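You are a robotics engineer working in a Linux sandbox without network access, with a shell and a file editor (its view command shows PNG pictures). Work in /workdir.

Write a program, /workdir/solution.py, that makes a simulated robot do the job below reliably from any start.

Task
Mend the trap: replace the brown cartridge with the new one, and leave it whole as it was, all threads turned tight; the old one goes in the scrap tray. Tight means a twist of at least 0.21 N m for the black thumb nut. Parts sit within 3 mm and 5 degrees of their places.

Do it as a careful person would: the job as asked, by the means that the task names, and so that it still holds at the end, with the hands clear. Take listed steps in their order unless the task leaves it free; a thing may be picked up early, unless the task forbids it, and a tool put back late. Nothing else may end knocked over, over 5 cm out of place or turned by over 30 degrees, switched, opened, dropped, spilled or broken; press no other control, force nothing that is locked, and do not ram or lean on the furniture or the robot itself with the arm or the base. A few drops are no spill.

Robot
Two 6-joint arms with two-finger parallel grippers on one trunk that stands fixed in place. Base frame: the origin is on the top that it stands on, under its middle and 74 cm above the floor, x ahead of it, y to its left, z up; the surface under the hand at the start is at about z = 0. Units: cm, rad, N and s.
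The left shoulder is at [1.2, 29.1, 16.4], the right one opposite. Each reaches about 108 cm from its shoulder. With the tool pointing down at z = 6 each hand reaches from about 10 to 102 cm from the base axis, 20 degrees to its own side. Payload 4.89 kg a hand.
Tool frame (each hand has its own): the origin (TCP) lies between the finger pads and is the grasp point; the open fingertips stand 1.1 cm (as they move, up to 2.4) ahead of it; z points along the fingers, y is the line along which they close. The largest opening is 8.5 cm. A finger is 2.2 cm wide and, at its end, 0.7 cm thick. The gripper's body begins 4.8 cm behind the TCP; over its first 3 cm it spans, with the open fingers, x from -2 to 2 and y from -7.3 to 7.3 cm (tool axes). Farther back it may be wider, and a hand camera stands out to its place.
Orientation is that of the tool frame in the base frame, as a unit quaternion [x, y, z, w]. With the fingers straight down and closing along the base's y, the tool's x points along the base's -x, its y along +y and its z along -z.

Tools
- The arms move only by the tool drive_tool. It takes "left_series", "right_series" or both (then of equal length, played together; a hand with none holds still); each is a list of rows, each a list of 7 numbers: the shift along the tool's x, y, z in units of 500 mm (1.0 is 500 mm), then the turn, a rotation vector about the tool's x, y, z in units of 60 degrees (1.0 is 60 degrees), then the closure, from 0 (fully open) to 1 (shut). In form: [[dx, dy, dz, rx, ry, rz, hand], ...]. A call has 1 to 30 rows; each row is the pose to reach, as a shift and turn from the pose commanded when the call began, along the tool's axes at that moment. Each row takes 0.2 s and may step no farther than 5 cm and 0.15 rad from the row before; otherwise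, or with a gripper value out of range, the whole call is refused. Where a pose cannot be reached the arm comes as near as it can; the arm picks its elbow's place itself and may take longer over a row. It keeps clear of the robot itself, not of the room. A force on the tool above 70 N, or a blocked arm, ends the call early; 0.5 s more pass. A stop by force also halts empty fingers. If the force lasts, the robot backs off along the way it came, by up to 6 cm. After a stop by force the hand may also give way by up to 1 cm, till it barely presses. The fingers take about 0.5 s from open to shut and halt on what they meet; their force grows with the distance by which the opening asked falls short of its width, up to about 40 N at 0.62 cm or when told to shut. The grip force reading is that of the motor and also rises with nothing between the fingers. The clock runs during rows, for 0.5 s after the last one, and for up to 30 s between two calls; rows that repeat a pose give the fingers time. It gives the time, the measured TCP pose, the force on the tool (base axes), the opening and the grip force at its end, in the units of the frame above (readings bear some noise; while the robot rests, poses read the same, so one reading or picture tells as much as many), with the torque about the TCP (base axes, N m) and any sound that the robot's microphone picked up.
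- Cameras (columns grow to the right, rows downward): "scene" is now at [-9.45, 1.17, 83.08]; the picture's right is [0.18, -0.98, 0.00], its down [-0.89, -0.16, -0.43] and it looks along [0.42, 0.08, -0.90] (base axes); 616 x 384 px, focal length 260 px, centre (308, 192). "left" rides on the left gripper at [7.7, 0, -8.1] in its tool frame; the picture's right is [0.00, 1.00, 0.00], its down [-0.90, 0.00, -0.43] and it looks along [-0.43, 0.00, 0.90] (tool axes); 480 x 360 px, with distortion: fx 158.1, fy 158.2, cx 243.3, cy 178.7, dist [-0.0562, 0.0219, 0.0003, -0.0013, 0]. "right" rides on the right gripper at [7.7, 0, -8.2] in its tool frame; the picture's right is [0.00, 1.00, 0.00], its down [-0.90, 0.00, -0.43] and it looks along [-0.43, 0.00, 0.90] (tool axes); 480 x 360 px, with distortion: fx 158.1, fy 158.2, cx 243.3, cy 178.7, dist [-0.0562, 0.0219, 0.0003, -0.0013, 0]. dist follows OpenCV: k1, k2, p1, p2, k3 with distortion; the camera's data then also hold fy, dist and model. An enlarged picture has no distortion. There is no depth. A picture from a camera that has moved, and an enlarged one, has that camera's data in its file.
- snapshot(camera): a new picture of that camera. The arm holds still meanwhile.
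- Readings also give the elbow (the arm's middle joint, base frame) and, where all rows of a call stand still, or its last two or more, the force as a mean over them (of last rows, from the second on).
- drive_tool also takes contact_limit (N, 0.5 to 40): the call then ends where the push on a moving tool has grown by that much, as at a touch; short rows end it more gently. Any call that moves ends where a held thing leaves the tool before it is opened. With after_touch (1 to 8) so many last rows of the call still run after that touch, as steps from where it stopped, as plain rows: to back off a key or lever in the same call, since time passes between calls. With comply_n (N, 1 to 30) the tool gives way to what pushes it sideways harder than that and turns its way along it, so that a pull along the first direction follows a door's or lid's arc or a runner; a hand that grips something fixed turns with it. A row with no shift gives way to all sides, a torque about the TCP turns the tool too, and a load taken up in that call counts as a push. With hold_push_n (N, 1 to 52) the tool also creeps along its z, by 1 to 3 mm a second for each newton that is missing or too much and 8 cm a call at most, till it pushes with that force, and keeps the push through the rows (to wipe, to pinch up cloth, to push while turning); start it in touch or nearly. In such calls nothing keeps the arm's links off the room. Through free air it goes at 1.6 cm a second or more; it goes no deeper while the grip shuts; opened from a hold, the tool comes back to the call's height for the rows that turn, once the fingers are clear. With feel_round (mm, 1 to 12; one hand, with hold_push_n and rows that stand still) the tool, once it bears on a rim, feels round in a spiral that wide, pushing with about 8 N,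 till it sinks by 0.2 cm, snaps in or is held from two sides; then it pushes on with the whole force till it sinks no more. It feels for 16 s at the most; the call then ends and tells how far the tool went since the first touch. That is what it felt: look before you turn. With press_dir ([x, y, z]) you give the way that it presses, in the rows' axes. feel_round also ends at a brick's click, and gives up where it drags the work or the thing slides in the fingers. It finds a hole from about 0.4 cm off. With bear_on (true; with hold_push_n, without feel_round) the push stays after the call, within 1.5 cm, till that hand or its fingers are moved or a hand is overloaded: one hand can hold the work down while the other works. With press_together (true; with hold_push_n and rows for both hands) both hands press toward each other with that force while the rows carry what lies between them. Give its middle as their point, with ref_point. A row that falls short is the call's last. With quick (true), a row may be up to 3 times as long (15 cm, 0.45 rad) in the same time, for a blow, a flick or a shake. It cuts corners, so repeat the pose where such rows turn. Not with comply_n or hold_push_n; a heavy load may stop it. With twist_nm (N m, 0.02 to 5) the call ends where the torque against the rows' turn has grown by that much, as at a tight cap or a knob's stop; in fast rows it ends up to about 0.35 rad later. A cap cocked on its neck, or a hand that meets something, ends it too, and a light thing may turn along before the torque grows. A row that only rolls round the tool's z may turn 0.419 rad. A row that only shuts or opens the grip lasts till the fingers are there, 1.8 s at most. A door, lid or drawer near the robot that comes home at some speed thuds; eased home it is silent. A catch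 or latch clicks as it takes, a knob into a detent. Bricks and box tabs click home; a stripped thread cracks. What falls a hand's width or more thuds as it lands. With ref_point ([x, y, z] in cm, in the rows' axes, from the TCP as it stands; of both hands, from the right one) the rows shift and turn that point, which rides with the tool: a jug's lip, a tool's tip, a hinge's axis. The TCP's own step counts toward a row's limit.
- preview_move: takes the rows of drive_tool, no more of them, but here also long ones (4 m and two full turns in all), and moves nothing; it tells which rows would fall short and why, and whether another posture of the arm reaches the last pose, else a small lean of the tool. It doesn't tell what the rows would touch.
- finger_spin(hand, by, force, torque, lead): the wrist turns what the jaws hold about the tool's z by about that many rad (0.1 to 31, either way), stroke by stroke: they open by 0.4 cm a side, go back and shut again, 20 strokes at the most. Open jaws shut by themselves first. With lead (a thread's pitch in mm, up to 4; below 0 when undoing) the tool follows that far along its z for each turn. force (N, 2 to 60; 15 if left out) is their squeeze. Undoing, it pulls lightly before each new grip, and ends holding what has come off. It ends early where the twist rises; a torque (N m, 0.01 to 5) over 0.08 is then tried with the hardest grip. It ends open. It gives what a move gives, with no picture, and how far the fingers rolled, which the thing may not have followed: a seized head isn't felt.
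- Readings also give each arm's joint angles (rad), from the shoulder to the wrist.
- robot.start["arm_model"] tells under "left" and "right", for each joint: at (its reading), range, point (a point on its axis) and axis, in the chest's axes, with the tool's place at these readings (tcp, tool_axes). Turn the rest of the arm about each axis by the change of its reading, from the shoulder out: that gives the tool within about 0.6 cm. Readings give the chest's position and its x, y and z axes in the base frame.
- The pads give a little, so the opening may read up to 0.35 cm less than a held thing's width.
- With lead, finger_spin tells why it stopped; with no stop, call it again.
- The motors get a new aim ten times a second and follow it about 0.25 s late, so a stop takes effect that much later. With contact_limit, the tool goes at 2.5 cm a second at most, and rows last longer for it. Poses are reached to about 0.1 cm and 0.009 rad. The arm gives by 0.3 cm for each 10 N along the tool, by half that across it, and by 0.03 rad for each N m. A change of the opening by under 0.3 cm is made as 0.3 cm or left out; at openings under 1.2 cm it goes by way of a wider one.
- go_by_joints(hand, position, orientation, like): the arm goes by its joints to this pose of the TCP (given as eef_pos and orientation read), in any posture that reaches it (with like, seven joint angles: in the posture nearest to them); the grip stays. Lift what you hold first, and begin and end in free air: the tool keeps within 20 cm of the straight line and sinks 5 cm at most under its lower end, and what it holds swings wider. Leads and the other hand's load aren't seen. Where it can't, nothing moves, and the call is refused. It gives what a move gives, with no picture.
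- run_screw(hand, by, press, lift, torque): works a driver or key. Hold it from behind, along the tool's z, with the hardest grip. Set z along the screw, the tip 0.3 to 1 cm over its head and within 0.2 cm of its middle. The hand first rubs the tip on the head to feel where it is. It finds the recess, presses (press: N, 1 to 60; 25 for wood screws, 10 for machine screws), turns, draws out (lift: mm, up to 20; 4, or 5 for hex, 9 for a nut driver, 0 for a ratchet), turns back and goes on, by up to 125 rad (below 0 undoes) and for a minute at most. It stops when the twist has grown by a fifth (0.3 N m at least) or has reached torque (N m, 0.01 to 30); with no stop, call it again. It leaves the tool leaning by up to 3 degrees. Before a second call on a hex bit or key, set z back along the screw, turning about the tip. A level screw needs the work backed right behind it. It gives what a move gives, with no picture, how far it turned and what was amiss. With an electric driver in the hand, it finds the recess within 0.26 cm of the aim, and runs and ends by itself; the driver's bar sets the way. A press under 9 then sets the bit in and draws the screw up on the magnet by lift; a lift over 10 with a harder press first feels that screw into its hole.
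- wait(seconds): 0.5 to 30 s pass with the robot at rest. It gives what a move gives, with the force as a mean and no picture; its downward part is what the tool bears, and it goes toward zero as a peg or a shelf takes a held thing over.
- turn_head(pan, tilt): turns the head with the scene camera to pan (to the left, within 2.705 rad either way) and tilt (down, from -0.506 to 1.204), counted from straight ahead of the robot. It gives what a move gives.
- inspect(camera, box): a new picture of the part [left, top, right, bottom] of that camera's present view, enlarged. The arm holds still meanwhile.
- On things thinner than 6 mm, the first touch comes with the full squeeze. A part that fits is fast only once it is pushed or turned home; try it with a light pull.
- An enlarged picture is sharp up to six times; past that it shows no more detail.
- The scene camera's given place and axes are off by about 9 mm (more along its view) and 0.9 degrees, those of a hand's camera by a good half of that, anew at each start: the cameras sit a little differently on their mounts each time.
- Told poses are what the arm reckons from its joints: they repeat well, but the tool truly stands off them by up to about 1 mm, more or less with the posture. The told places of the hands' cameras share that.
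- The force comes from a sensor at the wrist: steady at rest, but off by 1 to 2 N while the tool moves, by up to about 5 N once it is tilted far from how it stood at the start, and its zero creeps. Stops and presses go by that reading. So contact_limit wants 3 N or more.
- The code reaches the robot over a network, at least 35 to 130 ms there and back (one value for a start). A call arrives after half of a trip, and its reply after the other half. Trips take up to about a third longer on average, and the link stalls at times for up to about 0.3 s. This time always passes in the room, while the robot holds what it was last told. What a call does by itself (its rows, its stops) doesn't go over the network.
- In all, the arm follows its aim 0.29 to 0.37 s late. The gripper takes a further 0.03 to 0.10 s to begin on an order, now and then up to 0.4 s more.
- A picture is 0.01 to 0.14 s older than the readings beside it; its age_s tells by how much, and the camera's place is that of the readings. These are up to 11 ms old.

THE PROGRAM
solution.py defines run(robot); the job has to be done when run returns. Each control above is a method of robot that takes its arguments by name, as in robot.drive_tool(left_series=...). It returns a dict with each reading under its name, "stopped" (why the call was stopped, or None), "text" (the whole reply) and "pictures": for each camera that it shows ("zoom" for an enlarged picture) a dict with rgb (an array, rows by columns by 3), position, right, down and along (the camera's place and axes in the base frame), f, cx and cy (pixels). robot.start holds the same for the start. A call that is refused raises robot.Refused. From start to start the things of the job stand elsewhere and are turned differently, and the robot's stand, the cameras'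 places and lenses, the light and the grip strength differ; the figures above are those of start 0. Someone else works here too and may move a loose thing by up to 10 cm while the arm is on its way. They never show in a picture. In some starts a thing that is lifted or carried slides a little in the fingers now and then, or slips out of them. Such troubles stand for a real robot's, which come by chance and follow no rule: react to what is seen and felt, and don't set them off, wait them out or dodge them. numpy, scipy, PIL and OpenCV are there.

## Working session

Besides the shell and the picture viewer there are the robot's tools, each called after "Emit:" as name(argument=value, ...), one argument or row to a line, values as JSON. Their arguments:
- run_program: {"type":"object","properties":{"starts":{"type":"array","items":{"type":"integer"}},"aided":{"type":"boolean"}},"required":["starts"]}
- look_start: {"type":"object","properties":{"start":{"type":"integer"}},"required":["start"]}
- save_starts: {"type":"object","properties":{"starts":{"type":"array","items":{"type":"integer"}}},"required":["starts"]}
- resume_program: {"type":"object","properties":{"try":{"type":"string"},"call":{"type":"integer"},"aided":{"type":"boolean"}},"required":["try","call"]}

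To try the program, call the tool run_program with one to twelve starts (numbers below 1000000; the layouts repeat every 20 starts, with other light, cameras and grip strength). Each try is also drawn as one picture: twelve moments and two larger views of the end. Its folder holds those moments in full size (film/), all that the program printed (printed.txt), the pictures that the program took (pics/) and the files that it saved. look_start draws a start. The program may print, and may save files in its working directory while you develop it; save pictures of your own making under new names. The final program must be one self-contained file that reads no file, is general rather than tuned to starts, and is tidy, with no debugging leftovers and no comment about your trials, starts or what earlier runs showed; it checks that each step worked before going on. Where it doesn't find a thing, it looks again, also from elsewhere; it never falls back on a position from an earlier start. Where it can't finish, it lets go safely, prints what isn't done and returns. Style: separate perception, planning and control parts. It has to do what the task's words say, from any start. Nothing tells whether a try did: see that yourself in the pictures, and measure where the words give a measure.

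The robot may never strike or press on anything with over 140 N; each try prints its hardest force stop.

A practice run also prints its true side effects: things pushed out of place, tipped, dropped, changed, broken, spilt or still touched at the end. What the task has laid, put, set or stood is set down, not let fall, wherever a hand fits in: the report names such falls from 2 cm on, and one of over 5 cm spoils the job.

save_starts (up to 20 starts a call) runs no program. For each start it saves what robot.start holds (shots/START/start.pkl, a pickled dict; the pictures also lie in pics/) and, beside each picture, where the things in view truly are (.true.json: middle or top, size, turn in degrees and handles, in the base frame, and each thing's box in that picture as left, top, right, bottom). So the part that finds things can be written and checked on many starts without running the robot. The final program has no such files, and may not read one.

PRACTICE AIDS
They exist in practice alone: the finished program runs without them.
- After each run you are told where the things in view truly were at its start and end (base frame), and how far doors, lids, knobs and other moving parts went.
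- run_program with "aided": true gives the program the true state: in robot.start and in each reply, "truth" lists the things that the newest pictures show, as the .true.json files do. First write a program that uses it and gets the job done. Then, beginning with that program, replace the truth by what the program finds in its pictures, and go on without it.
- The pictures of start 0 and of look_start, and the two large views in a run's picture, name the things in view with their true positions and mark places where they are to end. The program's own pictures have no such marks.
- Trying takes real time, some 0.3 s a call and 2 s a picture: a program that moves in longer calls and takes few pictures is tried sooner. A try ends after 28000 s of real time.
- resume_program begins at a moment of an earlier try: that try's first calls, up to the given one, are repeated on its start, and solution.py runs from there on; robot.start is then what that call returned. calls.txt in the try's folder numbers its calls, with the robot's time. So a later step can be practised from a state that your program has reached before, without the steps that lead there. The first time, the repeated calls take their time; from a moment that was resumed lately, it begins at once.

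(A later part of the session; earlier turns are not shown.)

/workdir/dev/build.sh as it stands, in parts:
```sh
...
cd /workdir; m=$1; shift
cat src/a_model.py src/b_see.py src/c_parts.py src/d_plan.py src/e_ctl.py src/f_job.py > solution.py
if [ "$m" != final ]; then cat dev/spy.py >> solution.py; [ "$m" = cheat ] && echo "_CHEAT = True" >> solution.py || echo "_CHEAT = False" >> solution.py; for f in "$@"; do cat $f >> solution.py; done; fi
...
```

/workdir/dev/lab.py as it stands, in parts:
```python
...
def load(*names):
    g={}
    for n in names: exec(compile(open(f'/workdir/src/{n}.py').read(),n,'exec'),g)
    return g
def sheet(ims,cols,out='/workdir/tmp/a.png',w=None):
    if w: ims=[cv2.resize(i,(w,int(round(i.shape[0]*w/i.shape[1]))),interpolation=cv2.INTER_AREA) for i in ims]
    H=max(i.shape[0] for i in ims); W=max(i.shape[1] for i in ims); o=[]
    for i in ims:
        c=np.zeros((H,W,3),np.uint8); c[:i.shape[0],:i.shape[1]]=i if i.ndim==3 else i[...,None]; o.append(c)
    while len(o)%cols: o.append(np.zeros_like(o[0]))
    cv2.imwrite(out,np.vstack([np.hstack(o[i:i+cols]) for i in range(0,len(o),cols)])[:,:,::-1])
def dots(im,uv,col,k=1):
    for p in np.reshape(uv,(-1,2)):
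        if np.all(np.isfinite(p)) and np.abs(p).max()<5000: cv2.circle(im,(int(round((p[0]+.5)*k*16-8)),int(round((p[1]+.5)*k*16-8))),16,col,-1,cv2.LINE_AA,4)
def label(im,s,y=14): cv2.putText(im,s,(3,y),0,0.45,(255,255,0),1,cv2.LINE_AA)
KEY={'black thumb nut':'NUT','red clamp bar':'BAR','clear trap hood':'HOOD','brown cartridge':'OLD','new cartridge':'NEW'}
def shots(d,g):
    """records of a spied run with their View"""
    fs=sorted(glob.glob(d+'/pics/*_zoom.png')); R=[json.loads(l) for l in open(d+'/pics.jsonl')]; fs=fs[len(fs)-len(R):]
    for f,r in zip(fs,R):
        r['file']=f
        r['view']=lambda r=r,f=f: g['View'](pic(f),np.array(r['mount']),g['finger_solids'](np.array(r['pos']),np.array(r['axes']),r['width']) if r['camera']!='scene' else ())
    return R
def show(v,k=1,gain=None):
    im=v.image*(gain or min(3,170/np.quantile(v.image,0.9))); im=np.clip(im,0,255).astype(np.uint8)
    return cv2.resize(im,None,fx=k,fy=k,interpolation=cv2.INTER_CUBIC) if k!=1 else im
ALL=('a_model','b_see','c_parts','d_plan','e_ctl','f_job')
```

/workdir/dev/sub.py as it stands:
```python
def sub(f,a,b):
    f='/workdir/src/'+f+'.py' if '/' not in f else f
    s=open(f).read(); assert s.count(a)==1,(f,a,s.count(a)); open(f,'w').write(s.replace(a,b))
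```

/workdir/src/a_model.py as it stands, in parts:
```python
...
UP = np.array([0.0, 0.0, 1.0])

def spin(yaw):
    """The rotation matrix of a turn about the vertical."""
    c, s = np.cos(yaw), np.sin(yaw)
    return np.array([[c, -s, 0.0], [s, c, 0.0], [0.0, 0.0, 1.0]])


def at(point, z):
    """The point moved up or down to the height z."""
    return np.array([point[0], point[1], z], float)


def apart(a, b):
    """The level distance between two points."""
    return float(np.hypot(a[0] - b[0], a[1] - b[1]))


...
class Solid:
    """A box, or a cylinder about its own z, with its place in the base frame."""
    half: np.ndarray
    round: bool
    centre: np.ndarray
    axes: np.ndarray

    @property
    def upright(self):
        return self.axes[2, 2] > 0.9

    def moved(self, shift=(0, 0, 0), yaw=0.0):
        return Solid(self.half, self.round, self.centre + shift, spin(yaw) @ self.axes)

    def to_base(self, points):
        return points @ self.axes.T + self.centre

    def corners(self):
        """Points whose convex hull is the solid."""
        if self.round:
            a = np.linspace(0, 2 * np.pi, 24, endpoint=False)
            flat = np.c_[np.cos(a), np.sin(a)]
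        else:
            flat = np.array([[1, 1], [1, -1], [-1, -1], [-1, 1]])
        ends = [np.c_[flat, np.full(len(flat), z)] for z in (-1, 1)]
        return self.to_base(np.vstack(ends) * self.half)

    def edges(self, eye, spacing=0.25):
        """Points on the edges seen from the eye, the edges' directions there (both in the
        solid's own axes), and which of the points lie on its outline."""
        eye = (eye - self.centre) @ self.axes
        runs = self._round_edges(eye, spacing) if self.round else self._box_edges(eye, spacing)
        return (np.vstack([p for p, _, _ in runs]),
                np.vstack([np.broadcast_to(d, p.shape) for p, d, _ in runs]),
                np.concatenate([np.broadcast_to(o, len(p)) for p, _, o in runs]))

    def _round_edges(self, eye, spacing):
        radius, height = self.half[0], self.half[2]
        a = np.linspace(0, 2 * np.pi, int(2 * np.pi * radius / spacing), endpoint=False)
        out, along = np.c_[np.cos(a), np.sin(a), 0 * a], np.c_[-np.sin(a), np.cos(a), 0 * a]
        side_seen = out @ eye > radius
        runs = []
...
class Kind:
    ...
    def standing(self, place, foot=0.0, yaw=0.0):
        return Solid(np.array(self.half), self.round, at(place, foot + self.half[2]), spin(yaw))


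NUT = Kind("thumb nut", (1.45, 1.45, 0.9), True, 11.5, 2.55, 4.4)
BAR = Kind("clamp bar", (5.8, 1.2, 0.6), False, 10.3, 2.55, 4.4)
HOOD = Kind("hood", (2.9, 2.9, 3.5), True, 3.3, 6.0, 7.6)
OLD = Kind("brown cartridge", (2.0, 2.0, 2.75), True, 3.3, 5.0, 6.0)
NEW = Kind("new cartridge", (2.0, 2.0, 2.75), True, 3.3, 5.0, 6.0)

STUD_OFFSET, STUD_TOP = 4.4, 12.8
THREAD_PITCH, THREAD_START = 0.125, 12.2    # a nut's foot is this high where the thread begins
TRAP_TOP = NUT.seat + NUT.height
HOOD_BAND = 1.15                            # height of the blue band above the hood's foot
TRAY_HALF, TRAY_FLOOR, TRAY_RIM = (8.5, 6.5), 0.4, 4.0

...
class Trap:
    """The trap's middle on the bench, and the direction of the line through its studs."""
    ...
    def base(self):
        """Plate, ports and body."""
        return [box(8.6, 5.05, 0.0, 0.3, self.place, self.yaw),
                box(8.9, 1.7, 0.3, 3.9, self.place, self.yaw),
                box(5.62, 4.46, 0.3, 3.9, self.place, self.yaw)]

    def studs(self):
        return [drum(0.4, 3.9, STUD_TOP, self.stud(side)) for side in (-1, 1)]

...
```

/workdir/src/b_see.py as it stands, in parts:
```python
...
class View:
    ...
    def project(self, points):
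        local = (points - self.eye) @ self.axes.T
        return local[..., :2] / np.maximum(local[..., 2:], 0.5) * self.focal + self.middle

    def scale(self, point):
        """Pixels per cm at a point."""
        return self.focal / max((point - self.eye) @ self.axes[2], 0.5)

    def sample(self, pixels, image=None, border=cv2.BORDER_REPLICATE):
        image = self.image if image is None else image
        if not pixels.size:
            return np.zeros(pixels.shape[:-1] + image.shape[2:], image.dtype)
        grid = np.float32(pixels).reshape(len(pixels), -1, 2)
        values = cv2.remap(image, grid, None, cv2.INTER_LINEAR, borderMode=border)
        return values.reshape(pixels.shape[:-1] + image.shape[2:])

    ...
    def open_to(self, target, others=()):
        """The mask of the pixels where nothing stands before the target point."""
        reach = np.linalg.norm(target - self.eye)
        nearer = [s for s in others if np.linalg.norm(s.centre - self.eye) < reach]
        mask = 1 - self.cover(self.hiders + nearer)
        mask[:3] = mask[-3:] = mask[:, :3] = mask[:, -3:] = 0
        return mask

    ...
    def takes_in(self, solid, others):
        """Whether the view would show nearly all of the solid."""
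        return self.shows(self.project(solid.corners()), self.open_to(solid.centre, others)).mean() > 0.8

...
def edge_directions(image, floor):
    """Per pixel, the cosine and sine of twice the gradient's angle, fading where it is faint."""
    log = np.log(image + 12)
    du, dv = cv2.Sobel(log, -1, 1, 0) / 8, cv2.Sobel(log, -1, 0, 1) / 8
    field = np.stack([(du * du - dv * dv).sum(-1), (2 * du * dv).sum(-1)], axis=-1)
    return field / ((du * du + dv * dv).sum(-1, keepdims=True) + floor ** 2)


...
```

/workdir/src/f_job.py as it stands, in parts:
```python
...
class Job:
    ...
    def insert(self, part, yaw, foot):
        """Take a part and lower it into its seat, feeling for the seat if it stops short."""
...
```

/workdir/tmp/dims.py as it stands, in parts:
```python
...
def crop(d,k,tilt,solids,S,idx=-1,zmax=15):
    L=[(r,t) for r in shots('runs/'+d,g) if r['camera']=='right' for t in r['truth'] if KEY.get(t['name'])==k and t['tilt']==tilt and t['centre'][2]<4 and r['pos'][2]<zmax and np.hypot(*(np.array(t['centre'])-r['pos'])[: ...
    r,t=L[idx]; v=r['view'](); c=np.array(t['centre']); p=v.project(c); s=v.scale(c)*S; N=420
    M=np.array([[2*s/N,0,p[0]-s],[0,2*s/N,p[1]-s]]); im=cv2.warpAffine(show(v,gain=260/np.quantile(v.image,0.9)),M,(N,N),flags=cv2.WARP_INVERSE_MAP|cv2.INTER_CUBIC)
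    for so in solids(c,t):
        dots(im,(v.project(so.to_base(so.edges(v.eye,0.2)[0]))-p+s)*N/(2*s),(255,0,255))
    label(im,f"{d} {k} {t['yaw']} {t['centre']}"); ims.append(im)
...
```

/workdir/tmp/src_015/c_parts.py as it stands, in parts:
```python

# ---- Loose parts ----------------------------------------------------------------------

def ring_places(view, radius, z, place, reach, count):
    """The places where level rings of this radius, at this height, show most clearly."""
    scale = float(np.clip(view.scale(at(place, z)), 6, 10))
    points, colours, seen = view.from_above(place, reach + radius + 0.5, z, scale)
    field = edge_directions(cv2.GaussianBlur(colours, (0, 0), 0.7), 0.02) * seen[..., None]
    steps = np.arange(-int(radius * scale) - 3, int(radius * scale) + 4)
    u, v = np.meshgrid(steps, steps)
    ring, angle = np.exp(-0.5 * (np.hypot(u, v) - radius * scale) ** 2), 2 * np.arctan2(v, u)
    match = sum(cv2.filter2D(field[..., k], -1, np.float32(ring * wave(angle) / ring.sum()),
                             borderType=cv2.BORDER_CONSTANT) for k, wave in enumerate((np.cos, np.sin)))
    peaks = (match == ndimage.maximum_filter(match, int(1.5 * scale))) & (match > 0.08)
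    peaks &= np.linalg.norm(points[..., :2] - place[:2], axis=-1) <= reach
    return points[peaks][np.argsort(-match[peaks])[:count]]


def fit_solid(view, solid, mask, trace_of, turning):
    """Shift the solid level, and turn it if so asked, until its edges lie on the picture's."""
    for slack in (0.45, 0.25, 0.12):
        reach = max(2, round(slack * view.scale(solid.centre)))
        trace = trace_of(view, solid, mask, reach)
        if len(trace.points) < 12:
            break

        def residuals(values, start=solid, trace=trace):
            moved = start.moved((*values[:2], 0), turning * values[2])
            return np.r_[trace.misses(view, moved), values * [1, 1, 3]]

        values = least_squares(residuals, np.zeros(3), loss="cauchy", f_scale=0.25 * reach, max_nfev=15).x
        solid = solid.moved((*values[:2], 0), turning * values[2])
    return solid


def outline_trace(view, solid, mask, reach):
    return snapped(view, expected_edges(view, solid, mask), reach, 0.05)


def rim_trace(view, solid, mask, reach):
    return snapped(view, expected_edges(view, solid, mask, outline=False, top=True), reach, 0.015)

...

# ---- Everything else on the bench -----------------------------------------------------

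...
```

View /workdir/tmp/a.png

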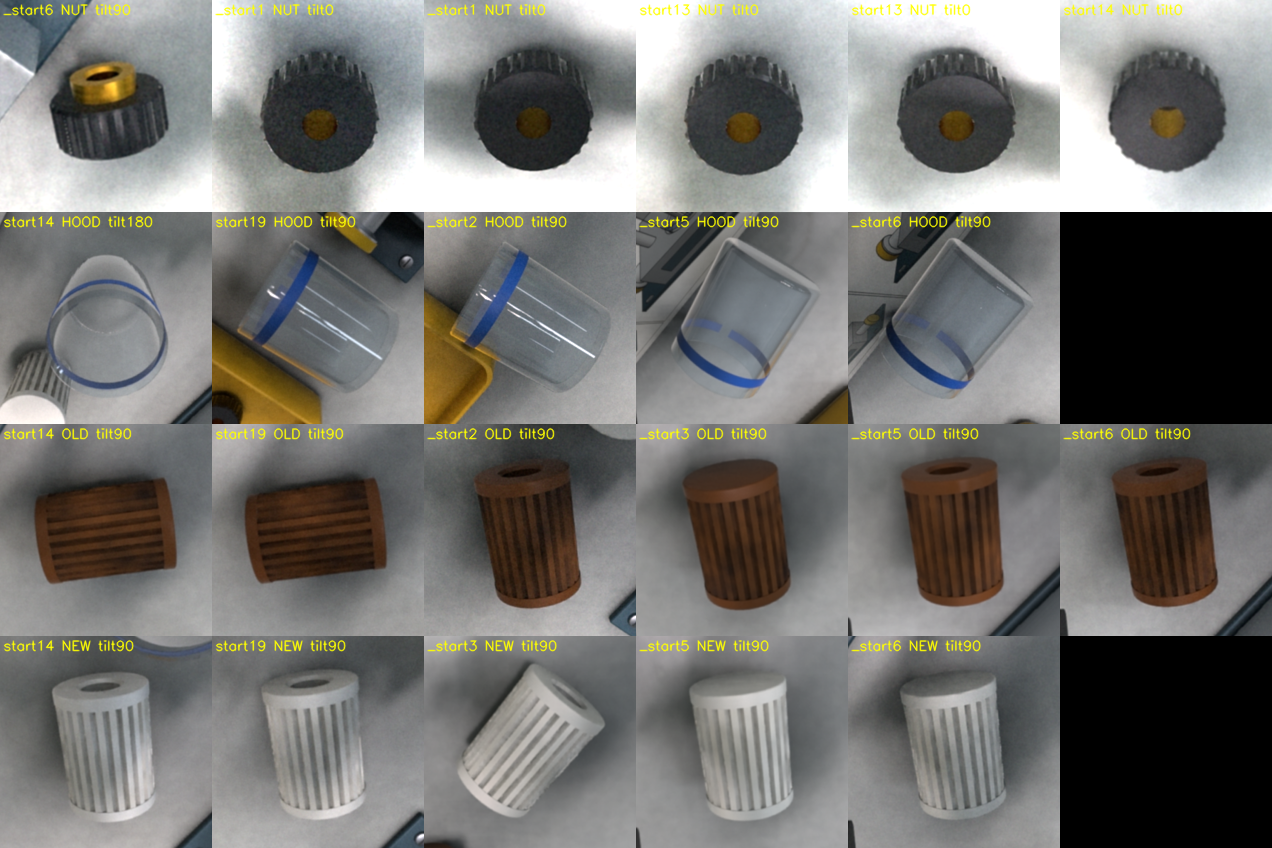

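```bash
cd /workdir && python3 - <<'E'
import sys; sys.path.insert(0,'dev')
from lab import *
import collections
g=load(*ALL)
for d in sorted(glob.glob('runs/01[57]_start*')):
    R=shots(d,g); C=collections.Counter()
    for r in R:
        for t in r['truth']:
            k=KEY.get(t['name'])
            if k and t['tilt']: C[(k,t['tilt'],round(t['centre'][2],1))]+=1
    print(d,len(R),dict(C))
R=shots('runs/017_start0',g)
for r in R:
    for t in r['truth']:
        if t['tilt']: print(r['n'],r['camera'],np.round(r['pos'],1),t)
E
```

```text
runs/015_start10 45 {('NUT', 1, 16.7): 2, ('BAR', 1, 11.0): 1, ('BAR', 1, 10.9): 1}
runs/015_start11 45 {('NUT', 1, 16.7): 1, ('BAR', 1, 11.0): 1, ('BAR', 1, 10.9): 1}
runs/015_start12 45 {('NUT', 1, 16.7): 1, ('NUT', 2, 16.7): 1, ('HOOD', 1, 6.8): 1, ('BAR', 1, 11.0): 1}
runs/015_start14 45 {('NUT', 1, 16.7): 1, ('BAR', 2, 11.0): 1}
runs/015_start15 38 {('NUT', 1, 16.6): 1, ('BAR', 1, 11.0): 1, ('BAR', 1, 10.9): 1}
runs/015_start17 45 {('NEW', 1, 18.6): 1, ('BAR', 1, 16.3): 1, ('NUT', 1, 16.7): 2, ('BAR', 1, 11.0): 1}
runs/015_start2 12 {}
runs/015_start3 48 {('BAR', 1, 16.4): 1, ('NEW', 1, 18.5): 1, ('NUT', 1, 16.7): 1, ('NUT', 2, 16.7): 1, ('BAR', 1, 11.0): 1, ('BAR', 1, 10.9): 1}
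runs/015_start5 13 {}
runs/015_start6 45 {('NUT', 1, 16.7): 2, ('BAR', 1, 11.0): 1, ('BAR', 1, 10.9): 1}
runs/015_start8 45 {('NUT', 2, 16.7): 2, ('BAR', 1, 11.0): 2, ('BAR', 1, 10.9): 1}
runs/015_start9 12 {}
runs/017_start0 64 {('NUT', 180, 0.9): 55}
runs/017_start1 50 {('BAR', 1, 10.9): 1, ('BAR', 1, 11.0): 1}
runs/017_start13 57 {('BAR', 1, 10.9): 1, ('BAR', 1, 11.0): 1}
runs/017_start14 40 {('HOOD', 180, 3.5): 28, ('BAR', 19, 2.9): 28, ('OLD', 90, 2.0): 23, ('NEW', 90, 2.0): 16}
runs/017_start16 52 {('OLD', 1, 17.9): 1, ('BAR', 2, 11.0): 1}
runs/017_start19 40 {('HOOD', 90, 2.9): 28, ('BAR', 18, 2.8): 28, ('OLD', 90, 2.0): 23, ('NEW', 90, 2.0): 16}
runs/017_start2 35 {('HOOD', 90, 2.9): 23, ('BAR', 18, 2.8): 23, ('OLD', 90, 2.0): 18}
runs/017_start3 37 {('NUT', 90, -72.5): 30, ('HOOD', 90, -71.1): 25, ('BAR', 19, 2.9): 25, ('OLD', 90, 2.0): 23, ('NEW', 90, 2.0): 16}
runs/017_start4 70 {('OLD', 1, 18.0): 1, ('BAR', 1, 10.9): 7, ('BAR', 1, 11.0): 1}
runs/017_start5 40 {('HOOD', 90, 2.9): 28, ('BAR', 19, 2.8): 28, ('OLD', 90, 2.0): 23, ('NEW', 90, 2.0): 16}
runs/017_start6 40 {('NUT', 90, 1.5): 33, ('HOOD', 90, 2.9): 28, ('BAR', 19, 2.8): 28, ('OLD', 90, 2.0): 23, ('NEW', 90, 2.0): 16}
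runs/017_start7 53 {('BAR', 1, 10.9): 1, ('BAR', 1, 11.0): 1}
141 right [18.5  6.  26. ] {'name': 'black thumb nut', 'centre': [20.1, 1.5, 0.9], 'size': [3.0, 3.0, 1.8], 'yaw': -37.0, 'tilt': 180, 'foot_top_z': [0.0, 1.8]}
145 right [18.4  6.  26. ] {'name': 'black thumb nut', 'centre': [20.1, 1.5, 0.9], 'size': [3.0, 3.0, 1.8], 'yaw': -37.0, 'tilt': 180, 'foot_top_z': [0.0, 1.8]}
149 scene [ 46.  -30.1  38. ] {'name': 'black thumb nut', 'centre': [20.1, 1.5, 0.9], 'size': [3.0, 3.0, 1.8], 'yaw': -37.0, 'tilt': 180, 'foot_top_z': [0.0, 1.8]}
154 right [ 36.4 -19.   26. ] {'name': 'black thumb nut', 'centre': [20.1, 1.5, 0.9], 'size': [3.0, 3.0, 1.8], 'yaw': -37.0, 'tilt': 180, 'foot_top_z': [0.0, 1.8]}
158 right [36.5  8.9 26. ] {'name': 'black thumb nut', 'centre': [20.1, 1.5, 0.9], 'size': [3.0, 3.0, 1.8], 'yaw': -37.0, 'tilt': 180, 'foot_top_z': [0.0, 1.8]}
162 right [ 18.4 -19.   26. ] {'name': 'black thumb nut', 'centre': [20.1, 1.5, 0.9], 'size': [3.0, 3.0, 1.8], 'yaw': -37.0, 'tilt': 180, 'foot_top_z': [0.0, 1.8]}
166 right [18.4  8.9 26. ] {'name': 'black thumb nut', 'centre': [20.1, 1.5, 0.9], 'size': [3.0, 3.0, 1.8], 'yaw': -37.0, 'tilt': 180, 'foot_top_z': [0.0, 1.8]}
169 right [ 36.4 -19.1  26. ] {'name': 'black thumb nut', 'centre': [20.1, 1.5, 0.9], 'size': [3.0, 3.0, 1.8], 'yaw': -37.0, 'tilt': 180, 'foot_top_z': [0.0, 1.8]}
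173 right [36.4  8.9 26. ] {'name': 'black thumb nut', 'centre': [20.1, 1.5, 0.9], 'size': [3.0, 3.0, 1.8], 'yaw': -37.0, 'tilt': 180, 'foot_top_z': [0.0, 1.8]}
177 right [ 18.4 -19.   25.9] {'name': 'black thumb nut', 'centre': [20.1, 1.5, 0.9], 'size': [3.0, 3.0, 1.8], 'yaw': -37.0, 'tilt': 180, 'foot_top_z': [0.0, 1.8]}
181 right [18.5  9.  26. ] {'name': 'black thumb nut', 'centre': [20.1, 1.5, 0.9], 'size': [3.0, 3.0, 1.8], 'yaw': -37.0, 'tilt': 180, 'foot_top_z': [0.0, 1.8]}
195 right [18.5  6.  26. ] {'name': 'black thumb nut', 'centre': [20.1, 1.5, 0.9], 'size': [3.0, 3.0, 1.8], 'yaw': -37.0, 'tilt': 180, 'foot_top_z': [0.0, 1.8]}
199 right [18.5  6.  26.1] {'name': 'black thumb nut', 'centre': [20.1, 1.5, 0.9], 'size': [3.0, 3.0, 1.8], 'yaw': -37.0, 'tilt': 180, 'foot_top_z': [0.0, 1.8]}
203 scene [ 46.  -30.1  38. ] {'name': 'black thumb nut', 'centre': [20.1, 1.5, 0.9], 'size': [3.0, 3.0, 1.8], 'yaw': -37.0, 'tilt': 180, 'foot_top_z': [0.0, 1.8]}
208 right [ 36.5 -19.   26. ] {'name': 'black thumb nut', 'centre': [20.1, 1.5, 0.9], 'size': [3.0, 3.0, 1.8], 'yaw': -37.0, 'tilt': 180, 'foot_top_z': [0.0, 1.8]}
212 right [36.5  9.  26.1] {'name': 'black thumb nut', 'centre': [20.1, 1.5, 0.9], 'size': [3.0, 3.0, 1.8], 'yaw': -37.0, 'tilt': 180, 'foot_top_z': [0.0, 1.8]}
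216 right [ 18.5 -19.   26. ] {'name': 'black thumb nut', 'centre': [20.1, 1.5, 0.9], 'size': [3.0, 3.0, 1.8], 'yaw': -37.0, 'tilt': 180, 'foot_top_z': [0.0, 1.8]}
220 right [18.5  9.  26. ] {'name': 'black thumb nut', 'centre': [20.1, 1.5, 0.9], 'size': [3.0, 3.0, 1.8], 'yaw': -37.0, 'tilt': 180, 'foot_top_z': [0.0, 1.8]}
223 right [ 36.5 -19.1  26. ] {'name': 'black thumb nut', 'centre': [20.1, 1.5, 0.9], 'size': [3.0, 3.0, 1.8], 'yaw': -37.0, 'tilt': 180, 'foot_top_z': [0.0, 1.8]}
227 right [36.5  9.  26. ] {'name': 'black thumb nut', 'centre': [20.1, 1.5, 0.9], 'size': [3.0, 3.0, 1.8], 'yaw': -37.0, 'tilt': 180, 'foot_top_z': [0.0, 1.8]}
231 right [ 18.5 -19.1  25.9] {'name': 'black thumb nut', 'centre': [20.1, 1.5, 0.9], 'size': [3.0, 3.0, 1.8], 'yaw': -37.0, 'tilt': 180, 'foot_top_z': [0.0, 1.8]}
235 right [18.5  9.  26.1] {'name': 'black thumb nut', 'centre': [20.1, 1.5, 0.9], 'size': [3.0, 3.0, 1.8], 'yaw': -37.0, 'tilt': 180, 'foot_top_z': [0.0, 1.8]}
249 right [18.6  6.  26. ] {'name': 'black thumb nut', 'centre': [20.1, 1.5, 0.9], 'size': [3.0, 3.0, 1.8], 'yaw': -37.0, 'tilt': 180, 'foot_top_z': [0.0, 1.8]}
253 right [18.6  6.  26. ] {'name': 'black thumb nut', 'centre': [20.1, 1.5, 0.9], 'size': [3.0, 3.0, 1.8], 'yaw': -37.0, 'tilt': 180, 'foot_top_z': [0.0, 1.8]}
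257 scene [ 46.  -30.1  38. ] {'name': 'black thumb nut', 'centre': [20.1, 1.5, 0.9], 'size': [3.0, 3.0, 1.8], 'yaw': -37.0, 'tilt': 180, 'foot_top_z': [0.0, 1.8]}
262 right [ 36.5 -19.   26. ] {'name': 'black thumb nut', 'centre': [20.1, 1.5, 0.9], 'size': [3.0, 3.0, 1.8], 'yaw': -37.0, 'tilt': 180, 'foot_top_z': [0.0, 1.8]}
266 right [36.6  9.  26. ] {'name': 'black thumb nut', 'centre': [20.1, 1.5, 0.9], 'size': [3.0, 3.0, 1.8], 'yaw': -37.0, 'tilt': 180, 'foot_top_z': [0.0, 1.8]}
270 right [ 18.4 -19.   26. ] {'name': 'black thumb nut', 'centre': [20.1, 1.5, 0.9], 'size': [3.0, 3.0, 1.8], 'yaw': -37.0, 'tilt': 180, 'foot_top_z': [0.0, 1.8]}
274 right [18.6  9.  26. ] {'name': 'black thumb nut', 'centre': [20.1, 1.5, 0.9], 'size': [3.0, 3.0, 1.8], 'yaw': -37.0, 'tilt': 180, 'foot_top_z': [0.0, 1.8]}
277 right [ 36.4 -19.1  26. ] {'name': 'black thumb nut', 'centre': [20.1, 1.5, 0.9], 'size': [3.0, 3.0, 1.8], 'yaw': -37.0, 'tilt': 180, 'foot_top_z': [0.0, 1.8]}
281 right [36.5  9.  26. ] {'name': 'black thumb nut', 'centre': [20.1, 1.5, 0.9], 'size': [3.0, 3.0, 1.8], 'yaw': -37.0, 'tilt': 180, 'foot_top_z': [0.0, 1.8]}
285 right [ 18.5 -19.   26. ] {'name': 'black thumb nut', 'centre': [20.1, 1.5, 0.9], 'size': [3.0, 3.0, 1.8], 'yaw': -37.0, 'tilt': 180, 'foot_top_z': [0.0, 1.8]}
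289 right [18.5  9.  26. ] {'name': 'black thumb nut', 'centre': [20.1, 1.5, 0.9], 'size': [3.0, 3.0, 1.8], 'yaw': -37.0, 'tilt': 180, 'foot_top_z': [0.0, 1.8]}
303 right [18.5  6.1 26. ] {'name': 'black thumb nut', 'centre': [20.1, 1.5, 0.9], 'size': [3.0, 3.0, 1.8], 'yaw': -37.0, 'tilt': 180, 'foot_top_z': [0.0, 1.8]}
307 right [18.5  6.1 26.1] {'name': 'black thumb nut', 'centre': [20.1, 1.5, 0.9], 'size': [3.0, 3.0, 1.8], 'yaw': -37.0, 'tilt': 180, 'foot_top_z': [0.0, 1.8]}
311 scene [ 46. -30.  38.] {'name': 'black thumb nut', 'centre': [20.1, 1.5, 0.9], 'size': [3.0, 3.0, 1.8], 'yaw': -37.0, 'tilt': 180, 'foot_top_z': [0.0, 1.8]}
316 right [ 36.4 -19.   26. ] {'name': 'black thumb nut', 'centre': [20.1, 1.5, 0.9], 'size': [3.0, 3.0, 1.8], 'yaw': -37.0, 'tilt': 180, 'foot_top_z': [0.0, 1.8]}
320 right [36.5  9.  26. ] {'name': 'black thumb nut', 'centre': [20.1, 1.5, 0.9], 'size': [3.0, 3.0, 1.8], 'yaw': -37.0, 'tilt': 180, 'foot_top_z': [0.0, 1.8]}
324 right [ 18.5 -19.   26. ] {'name': 'black thumb nut', 'centre': [20.1, 1.5, 0.9], 'size': [3.0, 3.0, 1.8], 'yaw': -37.0, 'tilt': 180, 'foot_top_z': [0.0, 1.8]}
328 right [18.4  9.  26. ] {'name': 'black thumb nut', 'centre': [20.1, 1.5, 0.9], 'size': [3.0, 3.0, 1.8], 'yaw': -37.0, 'tilt': 180, 'foot_top_z': [0.0, 1.8]}
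331 right [ 36.5 -19.   26. ] {'name': 'black thumb nut', 'centre': [20.1, 1.5, 0.9], 'size': [3.0, 3.0, 1.8], 'yaw': -37.0, 'tilt': 180, 'foot_top_z': [0.0, 1.8]}
335 right [36.5  9.  26. ] {'name': 'black thumb nut', 'centre': [20.1, 1.5, 0.9], 'size': [3.0, 3.0, 1.8], 'yaw': -37.0, 'tilt': 180, 'foot_top_z': [0.0, 1.8]}
339 right [ 18.5 -19.   26. ] {'name': 'black thumb nut', 'centre': [20.1, 1.5, 0.9], 'size': [3.0, 3.0, 1.8], 'yaw': -37.0, 'tilt': 180, 'foot_top_z': [0.0, 1.8]}
343 right [18.5  9.  26. ] {'name': 'black thumb nut', 'centre': [20.1, 1.5, 0.9], 'size': [3.0, 3.0, 1.8], 'yaw': -37.0, 'tilt': 180, 'foot_top_z': [0.0, 1.8]}
357 right [18.5  6.  26. ] {'name': 'black thumb nut', 'centre': [20.1, 1.5, 0.9], 'size': [3.0, 3.0, 1.8], 'yaw': -37.0, 'tilt': 180, 'foot_top_z': [0.0, 1.8]}
361 right [18.5  6.  25.9] {'name': 'black thumb nut', 'centre': [20.1, 1.5, 0.9], 'size': [3.0, 3.0, 1.8], 'yaw': -37.0, 'tilt': 180, 'foot_top_z': [0.0, 1.8]}
365 scene [ 46.1 -29.9  38.1] {'name': 'black thumb nut', 'centre': [20.1, 1.5, 0.9], 'size': [3.0, 3.0, 1.8], 'yaw': -37.0, 'tilt': 180, 'foot_top_z': [0.0, 1.8]}
370 right [ 36.5 -19.   26.1] {'name': 'black thumb nut', 'centre': [20.1, 1.5, 0.9], 'size': [3.0, 3.0, 1.8], 'yaw': -37.0, 'tilt': 180, 'foot_top_z': [0.0, 1.8]}
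374 right [36.5  9.  25.9] {'name': 'black thumb nut', 'centre': [20.1, 1.5, 0.9], 'size': [3.0, 3.0, 1.8], 'yaw': -37.0, 'tilt': 180, 'foot_top_z': [0.0, 1.8]}
378 right [ 18.5 -19.   26.1] {'name': 'black thumb nut', 'centre': [20.1, 1.5, 0.9], 'size': [3.0, 3.0, 1.8], 'yaw': -37.0, 'tilt': 180, 'foot_top_z': [0.0, 1.8]}
382 right [18.5  9.  25.9] {'name': 'black thumb nut', 'centre': [20.1, 1.5, 0.9], 'size': [3.0, 3.0, 1.8], 'yaw': -37.0, 'tilt': 180, 'foot_top_z': [0.0, 1.8]}
385 right [ 36.6 -19.   26.1] {'name': 'black thumb nut', 'centre': [20.1, 1.5, 0.9], 'size': [3.0, 3.0, 1.8], 'yaw': -37.0, 'tilt': 180, 'foot_top_z': [0.0, 1.8]}
389 right [36.5  9.  25.9] {'name': 'black thumb nut', 'centre': [20.1, 1.5, 0.9], 'size': [3.0, 3.0, 1.8], 'yaw': -37.0, 'tilt': 180, 'foot_top_z': [0.0, 1.8]}
393 right [ 18.5 -19.   26. ] {'name': 'black thumb nut', 'centre': [20.1, 1.5, 0.9], 'size': [3.0, 3.0, 1.8], 'yaw': -37.0, 'tilt': 180, 'foot_top_z': [0.0, 1.8]}
397 right [18.5  9.  25.9] {'name': 'black thumb nut', 'centre': [20.1, 1.5, 0.9], 'size': [3.0, 3.0, 1.8], 'yaw': -37.0, 'tilt': 180, 'foot_top_z': [0.0, 1.8]}
```

```bash
cd /workdir && sed -i 's/else 6)/else 8)/' tmp/dims.py && sed -i 's/and r\["width"\]>0\]/and r["width"]>=0]/' tmp/dims.py && python3 tmp/dims.py 2>&1 | tail -3
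```

```text
(no output)
```

View /workdir/tmp/a.png

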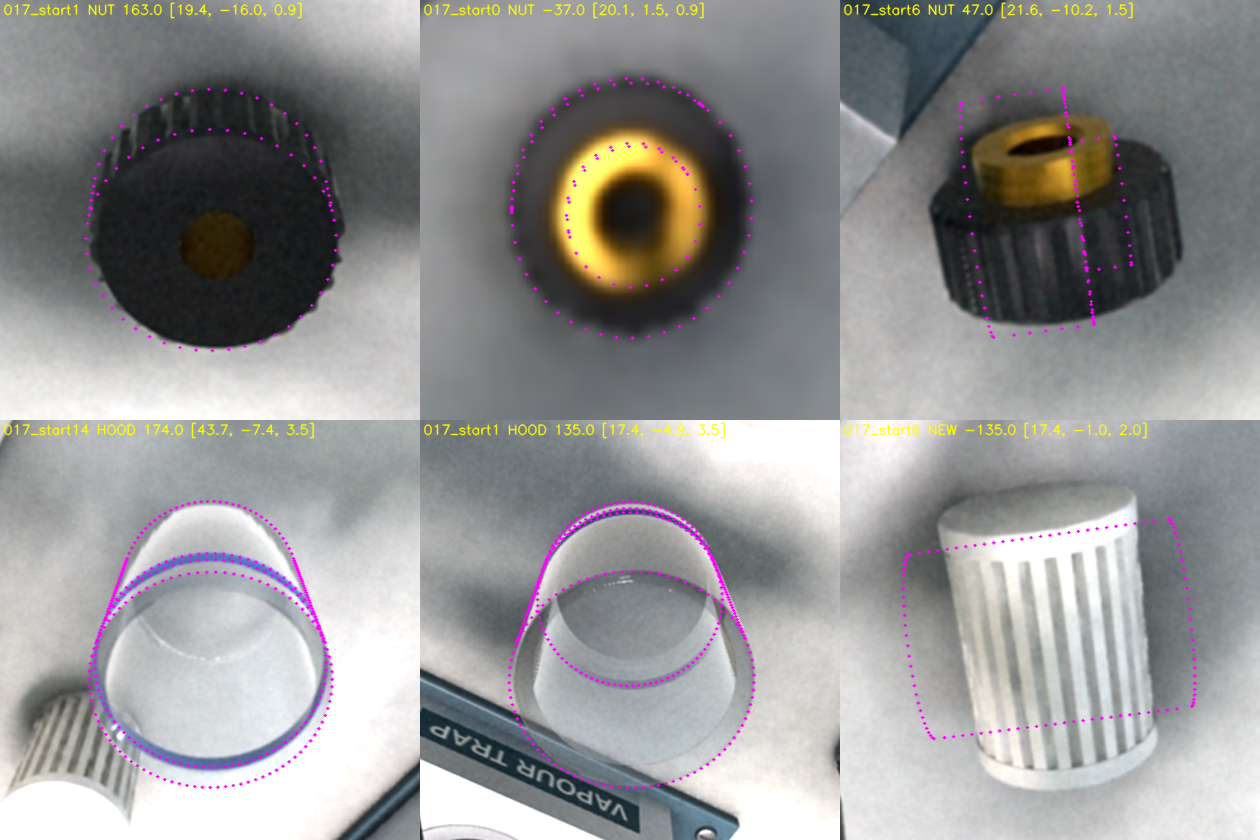

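```bash
cd /workdir && cp -r src tmp/src_017 && python3 - <<'E'
import sys; sys.path.insert(0,'dev')
from sub import sub
sub('a_model','''    def moved(self, shift=(0, 0, 0), yaw=0.0):
        return Solid(self.half, self.round, self.centre + shift, spin(yaw) @ self.axes)
''','''    @property
    def lying(self):
        return abs(self.axes[2, 2]) < 0.1

    @property
    def top(self):
        return self.centre[2] + np.abs(self.axes[2]) @ self.half

    @property
    def foot(self):
        return 2 * self.centre[2] - self.top

    @property
    def length_axis(self):
        """The direction of a lying cylinder's axis or of a box's length; a standing cylinder has none."""
        if not self.round:
            return self.axes[:, 0]
        return self.axes[:, 2] if self.lying else None

    def moved(self, shift=(0, 0, 0), yaw=0.0):
        return Solid(self.half, self.round, self.centre + shift, spin(yaw) @ self.axes)

    def piece(self, radius, low, high):
        """The cylinder about the same axis between two heights above this one's foot end."""
        middle = self.to_base(((low + high) / 2 - self.half[2]) * UP)
        return Solid(np.array([radius, radius, (high - low) / 2]), True, middle, self.axes)
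''')
sub('a_model','''        return Solid(np.array(self.half), self.round, at(place, foot + self.half[2]), spin(yaw))
''','''        return Solid(np.array(self.half), self.round, at(place, foot + self.half[2]), spin(yaw))

    def rest_poses(self):
        """The ways in which it can come to rest at the origin; lying ones in steps of their yaw."""
        half, yaws = np.array(self.half), np.radians(np.arange(0, 360, 15))
        if self.round:
            turns = [np.eye(3), turn_about(0, np.pi)] + [spin(yaw) @ turn_about(1, np.pi / 2) for yaw in yaws]
        else:
            turns = [spin(yaw) @ turn_about(0, roll) for yaw in yaws[:12] for roll in (0, np.pi / 2)]
        return [Solid(half, self.round, np.abs(axes[2]) @ half * UP, axes) for axes in turns]
''')
sub('a_model','''def spin(yaw):
    """The rotation matrix of a turn about the vertical."""
    c, s = np.cos(yaw), np.sin(yaw)
    return np.array([[c, -s, 0.0], [s, c, 0.0], [0.0, 0.0, 1.0]])
''','''def spin(yaw):
    """The rotation matrix of a turn about the vertical."""
    c, s = np.cos(yaw), np.sin(yaw)
    return np.array([[c, -s, 0.0], [s, c, 0.0], [0.0, 0.0, 1.0]])


def turn_about(axis, angle):
    return Rotation.from_rotvec(angle * np.eye(3)[axis]).as_matrix()
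''')
sub('a_model','''HOOD_BAND = 1.15                            # height of the blue band above the hood's foot
''','''NUT_HEAD, NUT_COLLAR = (1.45, 0.55, 1.8), (0.9, 0.0, 0.55)    # radius, from and to which height
NUT_CORE, HOOD_BAND = (0.45, 1.79, 1.8), (2.9, 0.9, 1.4)
''')
s=open('src/c_parts.py').read()
tail=s[s.index('# ---- Everything else on the bench'):]
open('src/c_parts.py','w').write('''

# ---- Loose parts ----------------------------------------------------------------------

def circle(radius, z, count):
    """Points round the z axis, and the circle's direction at each."""
    a = np.linspace(0, 2 * np.pi, count, endpoint=False)
    return np.c_[radius * np.cos(a), radius * np.sin(a), 0 * a + z], np.c_[-np.sin(a), np.cos(a), 0 * a]


def part_edges(kind, solid, eye, spacing):
    """Points on the edges that a part shows to the eye, and the edges' directions there."""
    body = solid.piece(*NUT_HEAD) if kind is NUT else solid
    points, directions, on_outline = body.edges(eye, spacing * min(1, body.half[0] / 2.5))
    if kind in (NUT, OLD, BAR):
        points, directions = points[on_outline], directions[on_outline]
    if kind is HOOD:
        rims = [circle(HOOD_BAND[0], z - solid.half[2], int(18 / spacing)) for z in HOOD_BAND[1:]]
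        points, directions = (np.vstack(lists) for lists in zip((points, directions), *rims))
    return body.to_base(points), directions @ body.axes.T


def edge_match(view, field, kind, solid, shifts, spacing):
    """For each shift of a part, how well its edges run along the picture's: 0 by chance, 1 at best."""
    points, directions = part_edges(kind, solid, view.eye, spacing)
    u, v = (view.project(points + 0.01 * directions) - view.project(points)).T
    wanted = np.c_[v * v - u * u, -2 * u * v] / (u * u + v * v + 1e-12)[:, None]
    seen = view.sample(view.project(points + shifts[:, None]), field, cv2.BORDER_CONSTANT)
    return np.einsum("spk,pk->s", seen, wanted) / len(points)


def level_grid(reach, step):
    steps = np.arange(-reach, reach + step / 2, step)
    return np.array([(x, y, 0.0) for x in steps for y in steps])


def rough_poses(view, field, kind, places, poses):
    """Patch by patch of the places, the rest poses that match the picture best, as (match, solid)."""
    patches = np.unique(np.round((places - places.mean(axis=0)) / 5), axis=0, return_inverse=True)[1].ravel()
    guesses = []
    for patch in range(patches.max() + 1):
        spots = places[patches == patch]
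        middle, options = spots.mean(axis=0), []
        for pose in poses:
            match = edge_match(view, field, kind, pose.moved(middle), spots - middle, 0.5)
            options.append((match.max(), pose.moved(spots[match.argmax()])))
        options.sort(key=lambda option: -option[0])
        guesses += [option for rank, option in enumerate(options) if rank < 3 or not option[1].lying and kind.round]
    return sorted(guesses, key=lambda guess: -guess[0])


def refined(view, fields, kind, solid):
    """The pose shifted and turned to its best match in ever sharper fields, and that match."""
    for field, step in zip(fields, (0.15, 0.07, 0.025)):
        shifts, options = level_grid(3 * step, step), []
        for yaw in (0,) if solid.length_axis is None else 0.4 * step * np.arange(-2, 3):
            match = edge_match(view, field, kind, solid.moved(yaw=yaw), shifts, 0.25)
            options.append((match.max(), solid.moved(shifts[match.argmax()], yaw)))
        match, solid = max(options, key=lambda option: option[0])
    return match, solid


'''+tail)
E
cat > tmp/fd.py <<'E'
import sys,time; sys.path.insert(0,'dev')
from lab import *
g=load(*ALL); globals().update(g)
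def cases(runs, every=1):
    n=0
    for d in runs:
        R=shots(d,g); seen=set()
        for r in R:
            if r['camera']=='scene' or not r['trap']: continue
            trap=Trap(at(r['trap'],0),r['trap'][2])
            for t in r['truth']:
                k=KEY.get(t['name']); c=np.array(t['centre'])
                if not k or not 0<c[2]<4 or apart(c,trap.place)<5 or t['tilt'] not in (0,90,180) or apart(c,r['pos'])>16: continue
                key=(k,tuple(np.round(c)),tuple(np.round(np.array(r['eye'])/2)))
                if key in seen: continue
                seen.add(key); n+=1
                if n%every==0 or t['tilt']: yield d,r,trap,g[k],t,c
def others(r,trap,t):
    o=trap.base()+trap.studs()
    for u in r['truth']:
        k=KEY.get(u['name'])
        if k and u is not t and u['centre'][2]>0: o.append(g[k].standing(u['centre'],u['centre'][2]-g[k].half[2],np.radians(u['yaw'])))
    return o
RUNS=sorted(glob.glob('runs/01[57]_start*'))
E
cat > tmp/f1.py <<'E'
exec(open('tmp/fd.py').read())
import collections
S=collections.defaultdict(list); t0=time.time()
for d,r,trap,kind,t,c in cases(RUNS,5):
    v=r['view'](); so=kind.standing(c,c[2]-kind.half[2],np.radians(t['yaw']))
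    if not v.takes_in(so,others(r,trap,t)): continue
    floor=t['foot_top_z'][0]; sc=v.scale(c)
    for fl in (0.02,0.01):
        f=edge_directions(v.image if sc<20 else cv2.GaussianBlur(v.image,(0,0),sc/30),fl*min(1,(20/sc)**0.5))*v.open_to(v.eye)[...,None]
        fields=[cv2.GaussianBlur(f,(0,0),max(0.7,s*sc)) for s in (0.18,0.09,0.04)]
        G=rough_poses(v,fields[0],kind,at(c,floor)+level_grid(1.8,0.3)+0.1*np.array([1,1,0]),kind.rest_poses())
        Q=sorted([refined(v,fields,kind,s) for m,s in G[:4]],key=lambda e:-e[0])
        m,s=Q[0]; ok=(t['tilt']==90)==s.lying
        S[(kind.name,t['tilt'],'near' if r['pos'][2]<15 else 'far',fl)].append((m,apart(s.centre,c),ok,G[0][0]))
print(time.time()-t0)
for k in sorted(S):
    a=np.array(S[k],float); print(k,len(a),'match',np.round(np.quantile(a[:,0],[0,.1,.5]),2),'rough',np.round(np.quantile(a[:,3],[0,.5]),2),'err',np.round(np.quantile(a[:,1],[.5,.9,1]),2),'pose ok',int(a[:,2].sum()))
E
python3 tmp/f1.py
```

```text
23.56797695159912
('brown cartridge', 90, 'far', 0.01) 54 match [0.55 0.86 0.93] rough [0.5  0.74] err [0.09 0.2  0.59] pose ok 54
('brown cartridge', 90, 'far', 0.02) 54 match [0.54 0.85 0.92] rough [0.48 0.71] err [0.09 0.21 0.59] pose ok 54
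('brown cartridge', 90, 'near', 0.01) 6 match [0.87 0.89 0.94] rough [0.44 0.57] err [0.05 0.12 0.17] pose ok 6
('brown cartridge', 90, 'near', 0.02) 6 match [0.84 0.88 0.92] rough [0.41 0.53] err [0.05 0.12 0.17] pose ok 6
('clamp bar', 0, 'far', 0.01) 6 match [0.95 0.96 0.97] rough [0.86 0.93] err [0.12 0.21 0.25] pose ok 6
('clamp bar', 0, 'far', 0.02) 6 match [0.94 0.95 0.97] rough [0.84 0.92] err [0.12 0.21 0.25] pose ok 6
('clamp bar', 0, 'near', 0.01) 3 match [0.96 0.96 0.98] rough [0.47 0.68] err [0.08 0.11 0.11] pose ok 3
('clamp bar', 0, 'near', 0.02) 3 match [0.95 0.96 0.97] rough [0.43 0.64] err [0.08 0.11 0.11] pose ok 3
('hood', 0, 'far', 0.01) 8 match [0.62 0.64 0.69] rough [0.54 0.58] err [0.11 0.16 0.17] pose ok 8
('hood', 0, 'far', 0.02) 8 match [0.59 0.6  0.65] rough [0.5  0.54] err [0.13 0.25 0.42] pose ok 8
('hood', 0, 'near', 0.01) 1 match [0.72 0.72 0.72] rough [0.52 0.52] err [0.03 0.03 0.03] pose ok 1
('hood', 0, 'near', 0.02) 1 match [0.69 0.69 0.69] rough [0.47 0.47] err [0.03 0.03 0.03] pose ok 1
('hood', 90, 'far', 0.01) 30 match [0.37 0.44 0.51] rough [0.26 0.4 ] err [0.35 1.62 2.82] pose ok 29
('hood', 90, 'far', 0.02) 30 match [0.33 0.43 0.49] rough [0.24 0.37] err [0.35 1.65 2.93] pose ok 29
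('hood', 90, 'near', 0.01) 4 match [0.41 0.44 0.53] rough [0.15 0.3 ] err [0.29 0.49 0.52] pose ok 4
('hood', 90, 'near', 0.02) 4 match [0.38 0.41 0.49] rough [0.15 0.28] err [0.28 0.5  0.53] pose ok 4
('hood', 180, 'far', 0.01) 11 match [0.73 0.73 0.81] rough [0.61 0.68] err [0.12 0.18 0.23] pose ok 11
('hood', 180, 'far', 0.02) 11 match [0.69 0.69 0.78] rough [0.56 0.63] err [0.1  0.15 0.23] pose ok 11
('hood', 180, 'near', 0.01) 1 match [0.79 0.79 0.79] rough [0.57 0.57] err [0.04 0.04 0.04] pose ok 1
('hood', 180, 'near', 0.02) 1 match [0.75 0.75 0.75] rough [0.51 0.51] err [0.04 0.04 0.04] pose ok 1
('new cartridge', 0, 'far', 0.01) 14 match [0.41 0.6  0.78] rough [0.46 0.57] err [0.1  1.11 1.84] pose ok 14
('new cartridge', 0, 'far', 0.02) 14 match [0.38 0.57 0.77] rough [0.45 0.54] err [0.1  0.97 1.84] pose ok 14
('new cartridge', 0, 'near', 0.01) 4 match [0.53 0.58 0.75] rough [0.26 0.39] err [0.08 0.08 0.08] pose ok 4
('new cartridge', 0, 'near', 0.02) 4 match [0.5  0.54 0.7 ] rough [0.24 0.34] err [0.08 0.08 0.08] pose ok 4
('new cartridge', 90, 'far', 0.01) 39 match [0.6  0.63 0.71] rough [0.44 0.56] err [0.23 0.4  0.64] pose ok 39
('new cartridge', 90, 'far', 0.02) 39 match [0.59 0.62 0.69] rough [0.42 0.54] err [0.24 0.39 0.62] pose ok 39
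('new cartridge', 90, 'near', 0.01) 5 match [0.56 0.58 0.63] rough [0.4  0.44] err [0.23 0.29 0.31] pose ok 5
('new cartridge', 90, 'near', 0.02) 5 match [0.54 0.56 0.6 ] rough [0.34 0.39] err [0.24 0.3  0.33] pose ok 5
('thumb nut', 0, 'far', 0.01) 42 match [0.67 0.74 0.93] rough [0.49 0.75] err [0.16 0.26 0.47] pose ok 42
('thumb nut', 0, 'far', 0.02) 42 match [0.67 0.72 0.93] rough [0.47 0.73] err [0.15 0.24 0.34] pose ok 42
('thumb nut', 0, 'near', 0.01) 3 match [0.83 0.83 0.84] rough [0.39 0.49] err [0.15 0.16 0.16] pose ok 3
('thumb nut', 0, 'near', 0.02) 3 match [0.81 0.81 0.83] rough [0.36 0.46] err [0.15 0.16 0.16] pose ok 3
('thumb nut', 90, 'far', 0.01) 12 match [0.54 0.59 0.76] rough [0.41 0.59] err [0.38 0.51 0.59] pose ok 8
('thumb nut', 90, 'far', 0.02) 12 match [0.5  0.53 0.76] rough [0.38 0.56] err [0.34 0.51 0.59] pose ok 9
('thumb nut', 90, 'near', 0.01) 1 match [0.64 0.64 0.64] rough [0.4 0.4] err [0.28 0.28 0.28] pose ok 1
('thumb nut', 90, 'near', 0.02) 1 match [0.63 0.63 0.63] rough [0.38 0.38] err [0.28 0.28 0.28] pose ok 1
('thumb nut', 180, 'far', 0.01) 4 match [0.86 0.87 0.93] rough [0.76 0.8 ] err [0.24 0.35 0.37] pose ok 4
('thumb nut', 180, 'far', 0.02) 4 match [0.85 0.87 0.93] rough [0.74 0.78] err [0.25 0.36 0.37] pose ok 4
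```

```bash
cd /workdir && cat >> tmp/fd.py <<'E'
def tile(v,c,kind,poses,text,N=250,S=None):
    p=v.project(c); s=v.scale(c)*(S or {NUT:2.8,HOOD:6.5,BAR:7.5}.get(kind,5))
    M=np.array([[2*s/N,0,p[0]-s],[0,2*s/N,p[1]-s]]); im=cv2.warpAffine(show(v,gain=220/np.quantile(v.image,0.9)),M,(N,N),flags=cv2.WARP_INVERSE_MAP|cv2.INTER_CUBIC)
    for so,col in zip(poses,[(255,0,255),(0,255,0)]): dots(im,(v.project(part_edges(kind,so,v.eye,0.6)[0])-p+s)*N/(2*s),col)
    label(im,text); return im
E
cat > tmp/f2.py <<'E'
exec(open('tmp/fd.py').read())
ims=[]; cnt={}
for d,r,trap,kind,t,c in cases(RUNS,5):
    if kind is OLD or kind is BAR: continue
    v=r['view'](); so=kind.standing(c,c[2]-kind.half[2],np.radians(t['yaw']))
    if not v.takes_in(so,others(r,trap,t)): continue
    floor=t['foot_top_z'][0]; sc=v.scale(c); fl=0.01
    f=edge_directions(v.image if sc<20 else cv2.GaussianBlur(v.image,(0,0),sc/30),fl*min(1,(20/sc)**0.5))*v.open_to(v.eye)[...,None]
    fields=[cv2.GaussianBlur(f,(0,0),max(0.7,s*sc)) for s in (0.18,0.09,0.04)]
    G=rough_poses(v,fields[0],kind,at(c,floor)+level_grid(1.8,0.3)+0.1*np.array([1,1,0]),kind.rest_poses())
    m,s=max([refined(v,fields,kind,s) for m,s in G[:4]],key=lambda e:e[0]); e=apart(s.centre,c)
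    key=(kind,t['tilt'])
    if e>0.3 and cnt.get(key,0)<{(HOOD,90):8,(NEW,90):3}.get(key,3) and (kind is not HOOD or e>0.5): cnt[key]=cnt.get(key,0)+1; ims.append(tile(v,c,kind,[s],f"{d[5:]} {r['n']} {m:.2f} e{e:.2f} {s.axes[2,2]:.0f}"))
sheet(ims,5)
E
python3 tmp/f2.py
```

```text
(no output)
```

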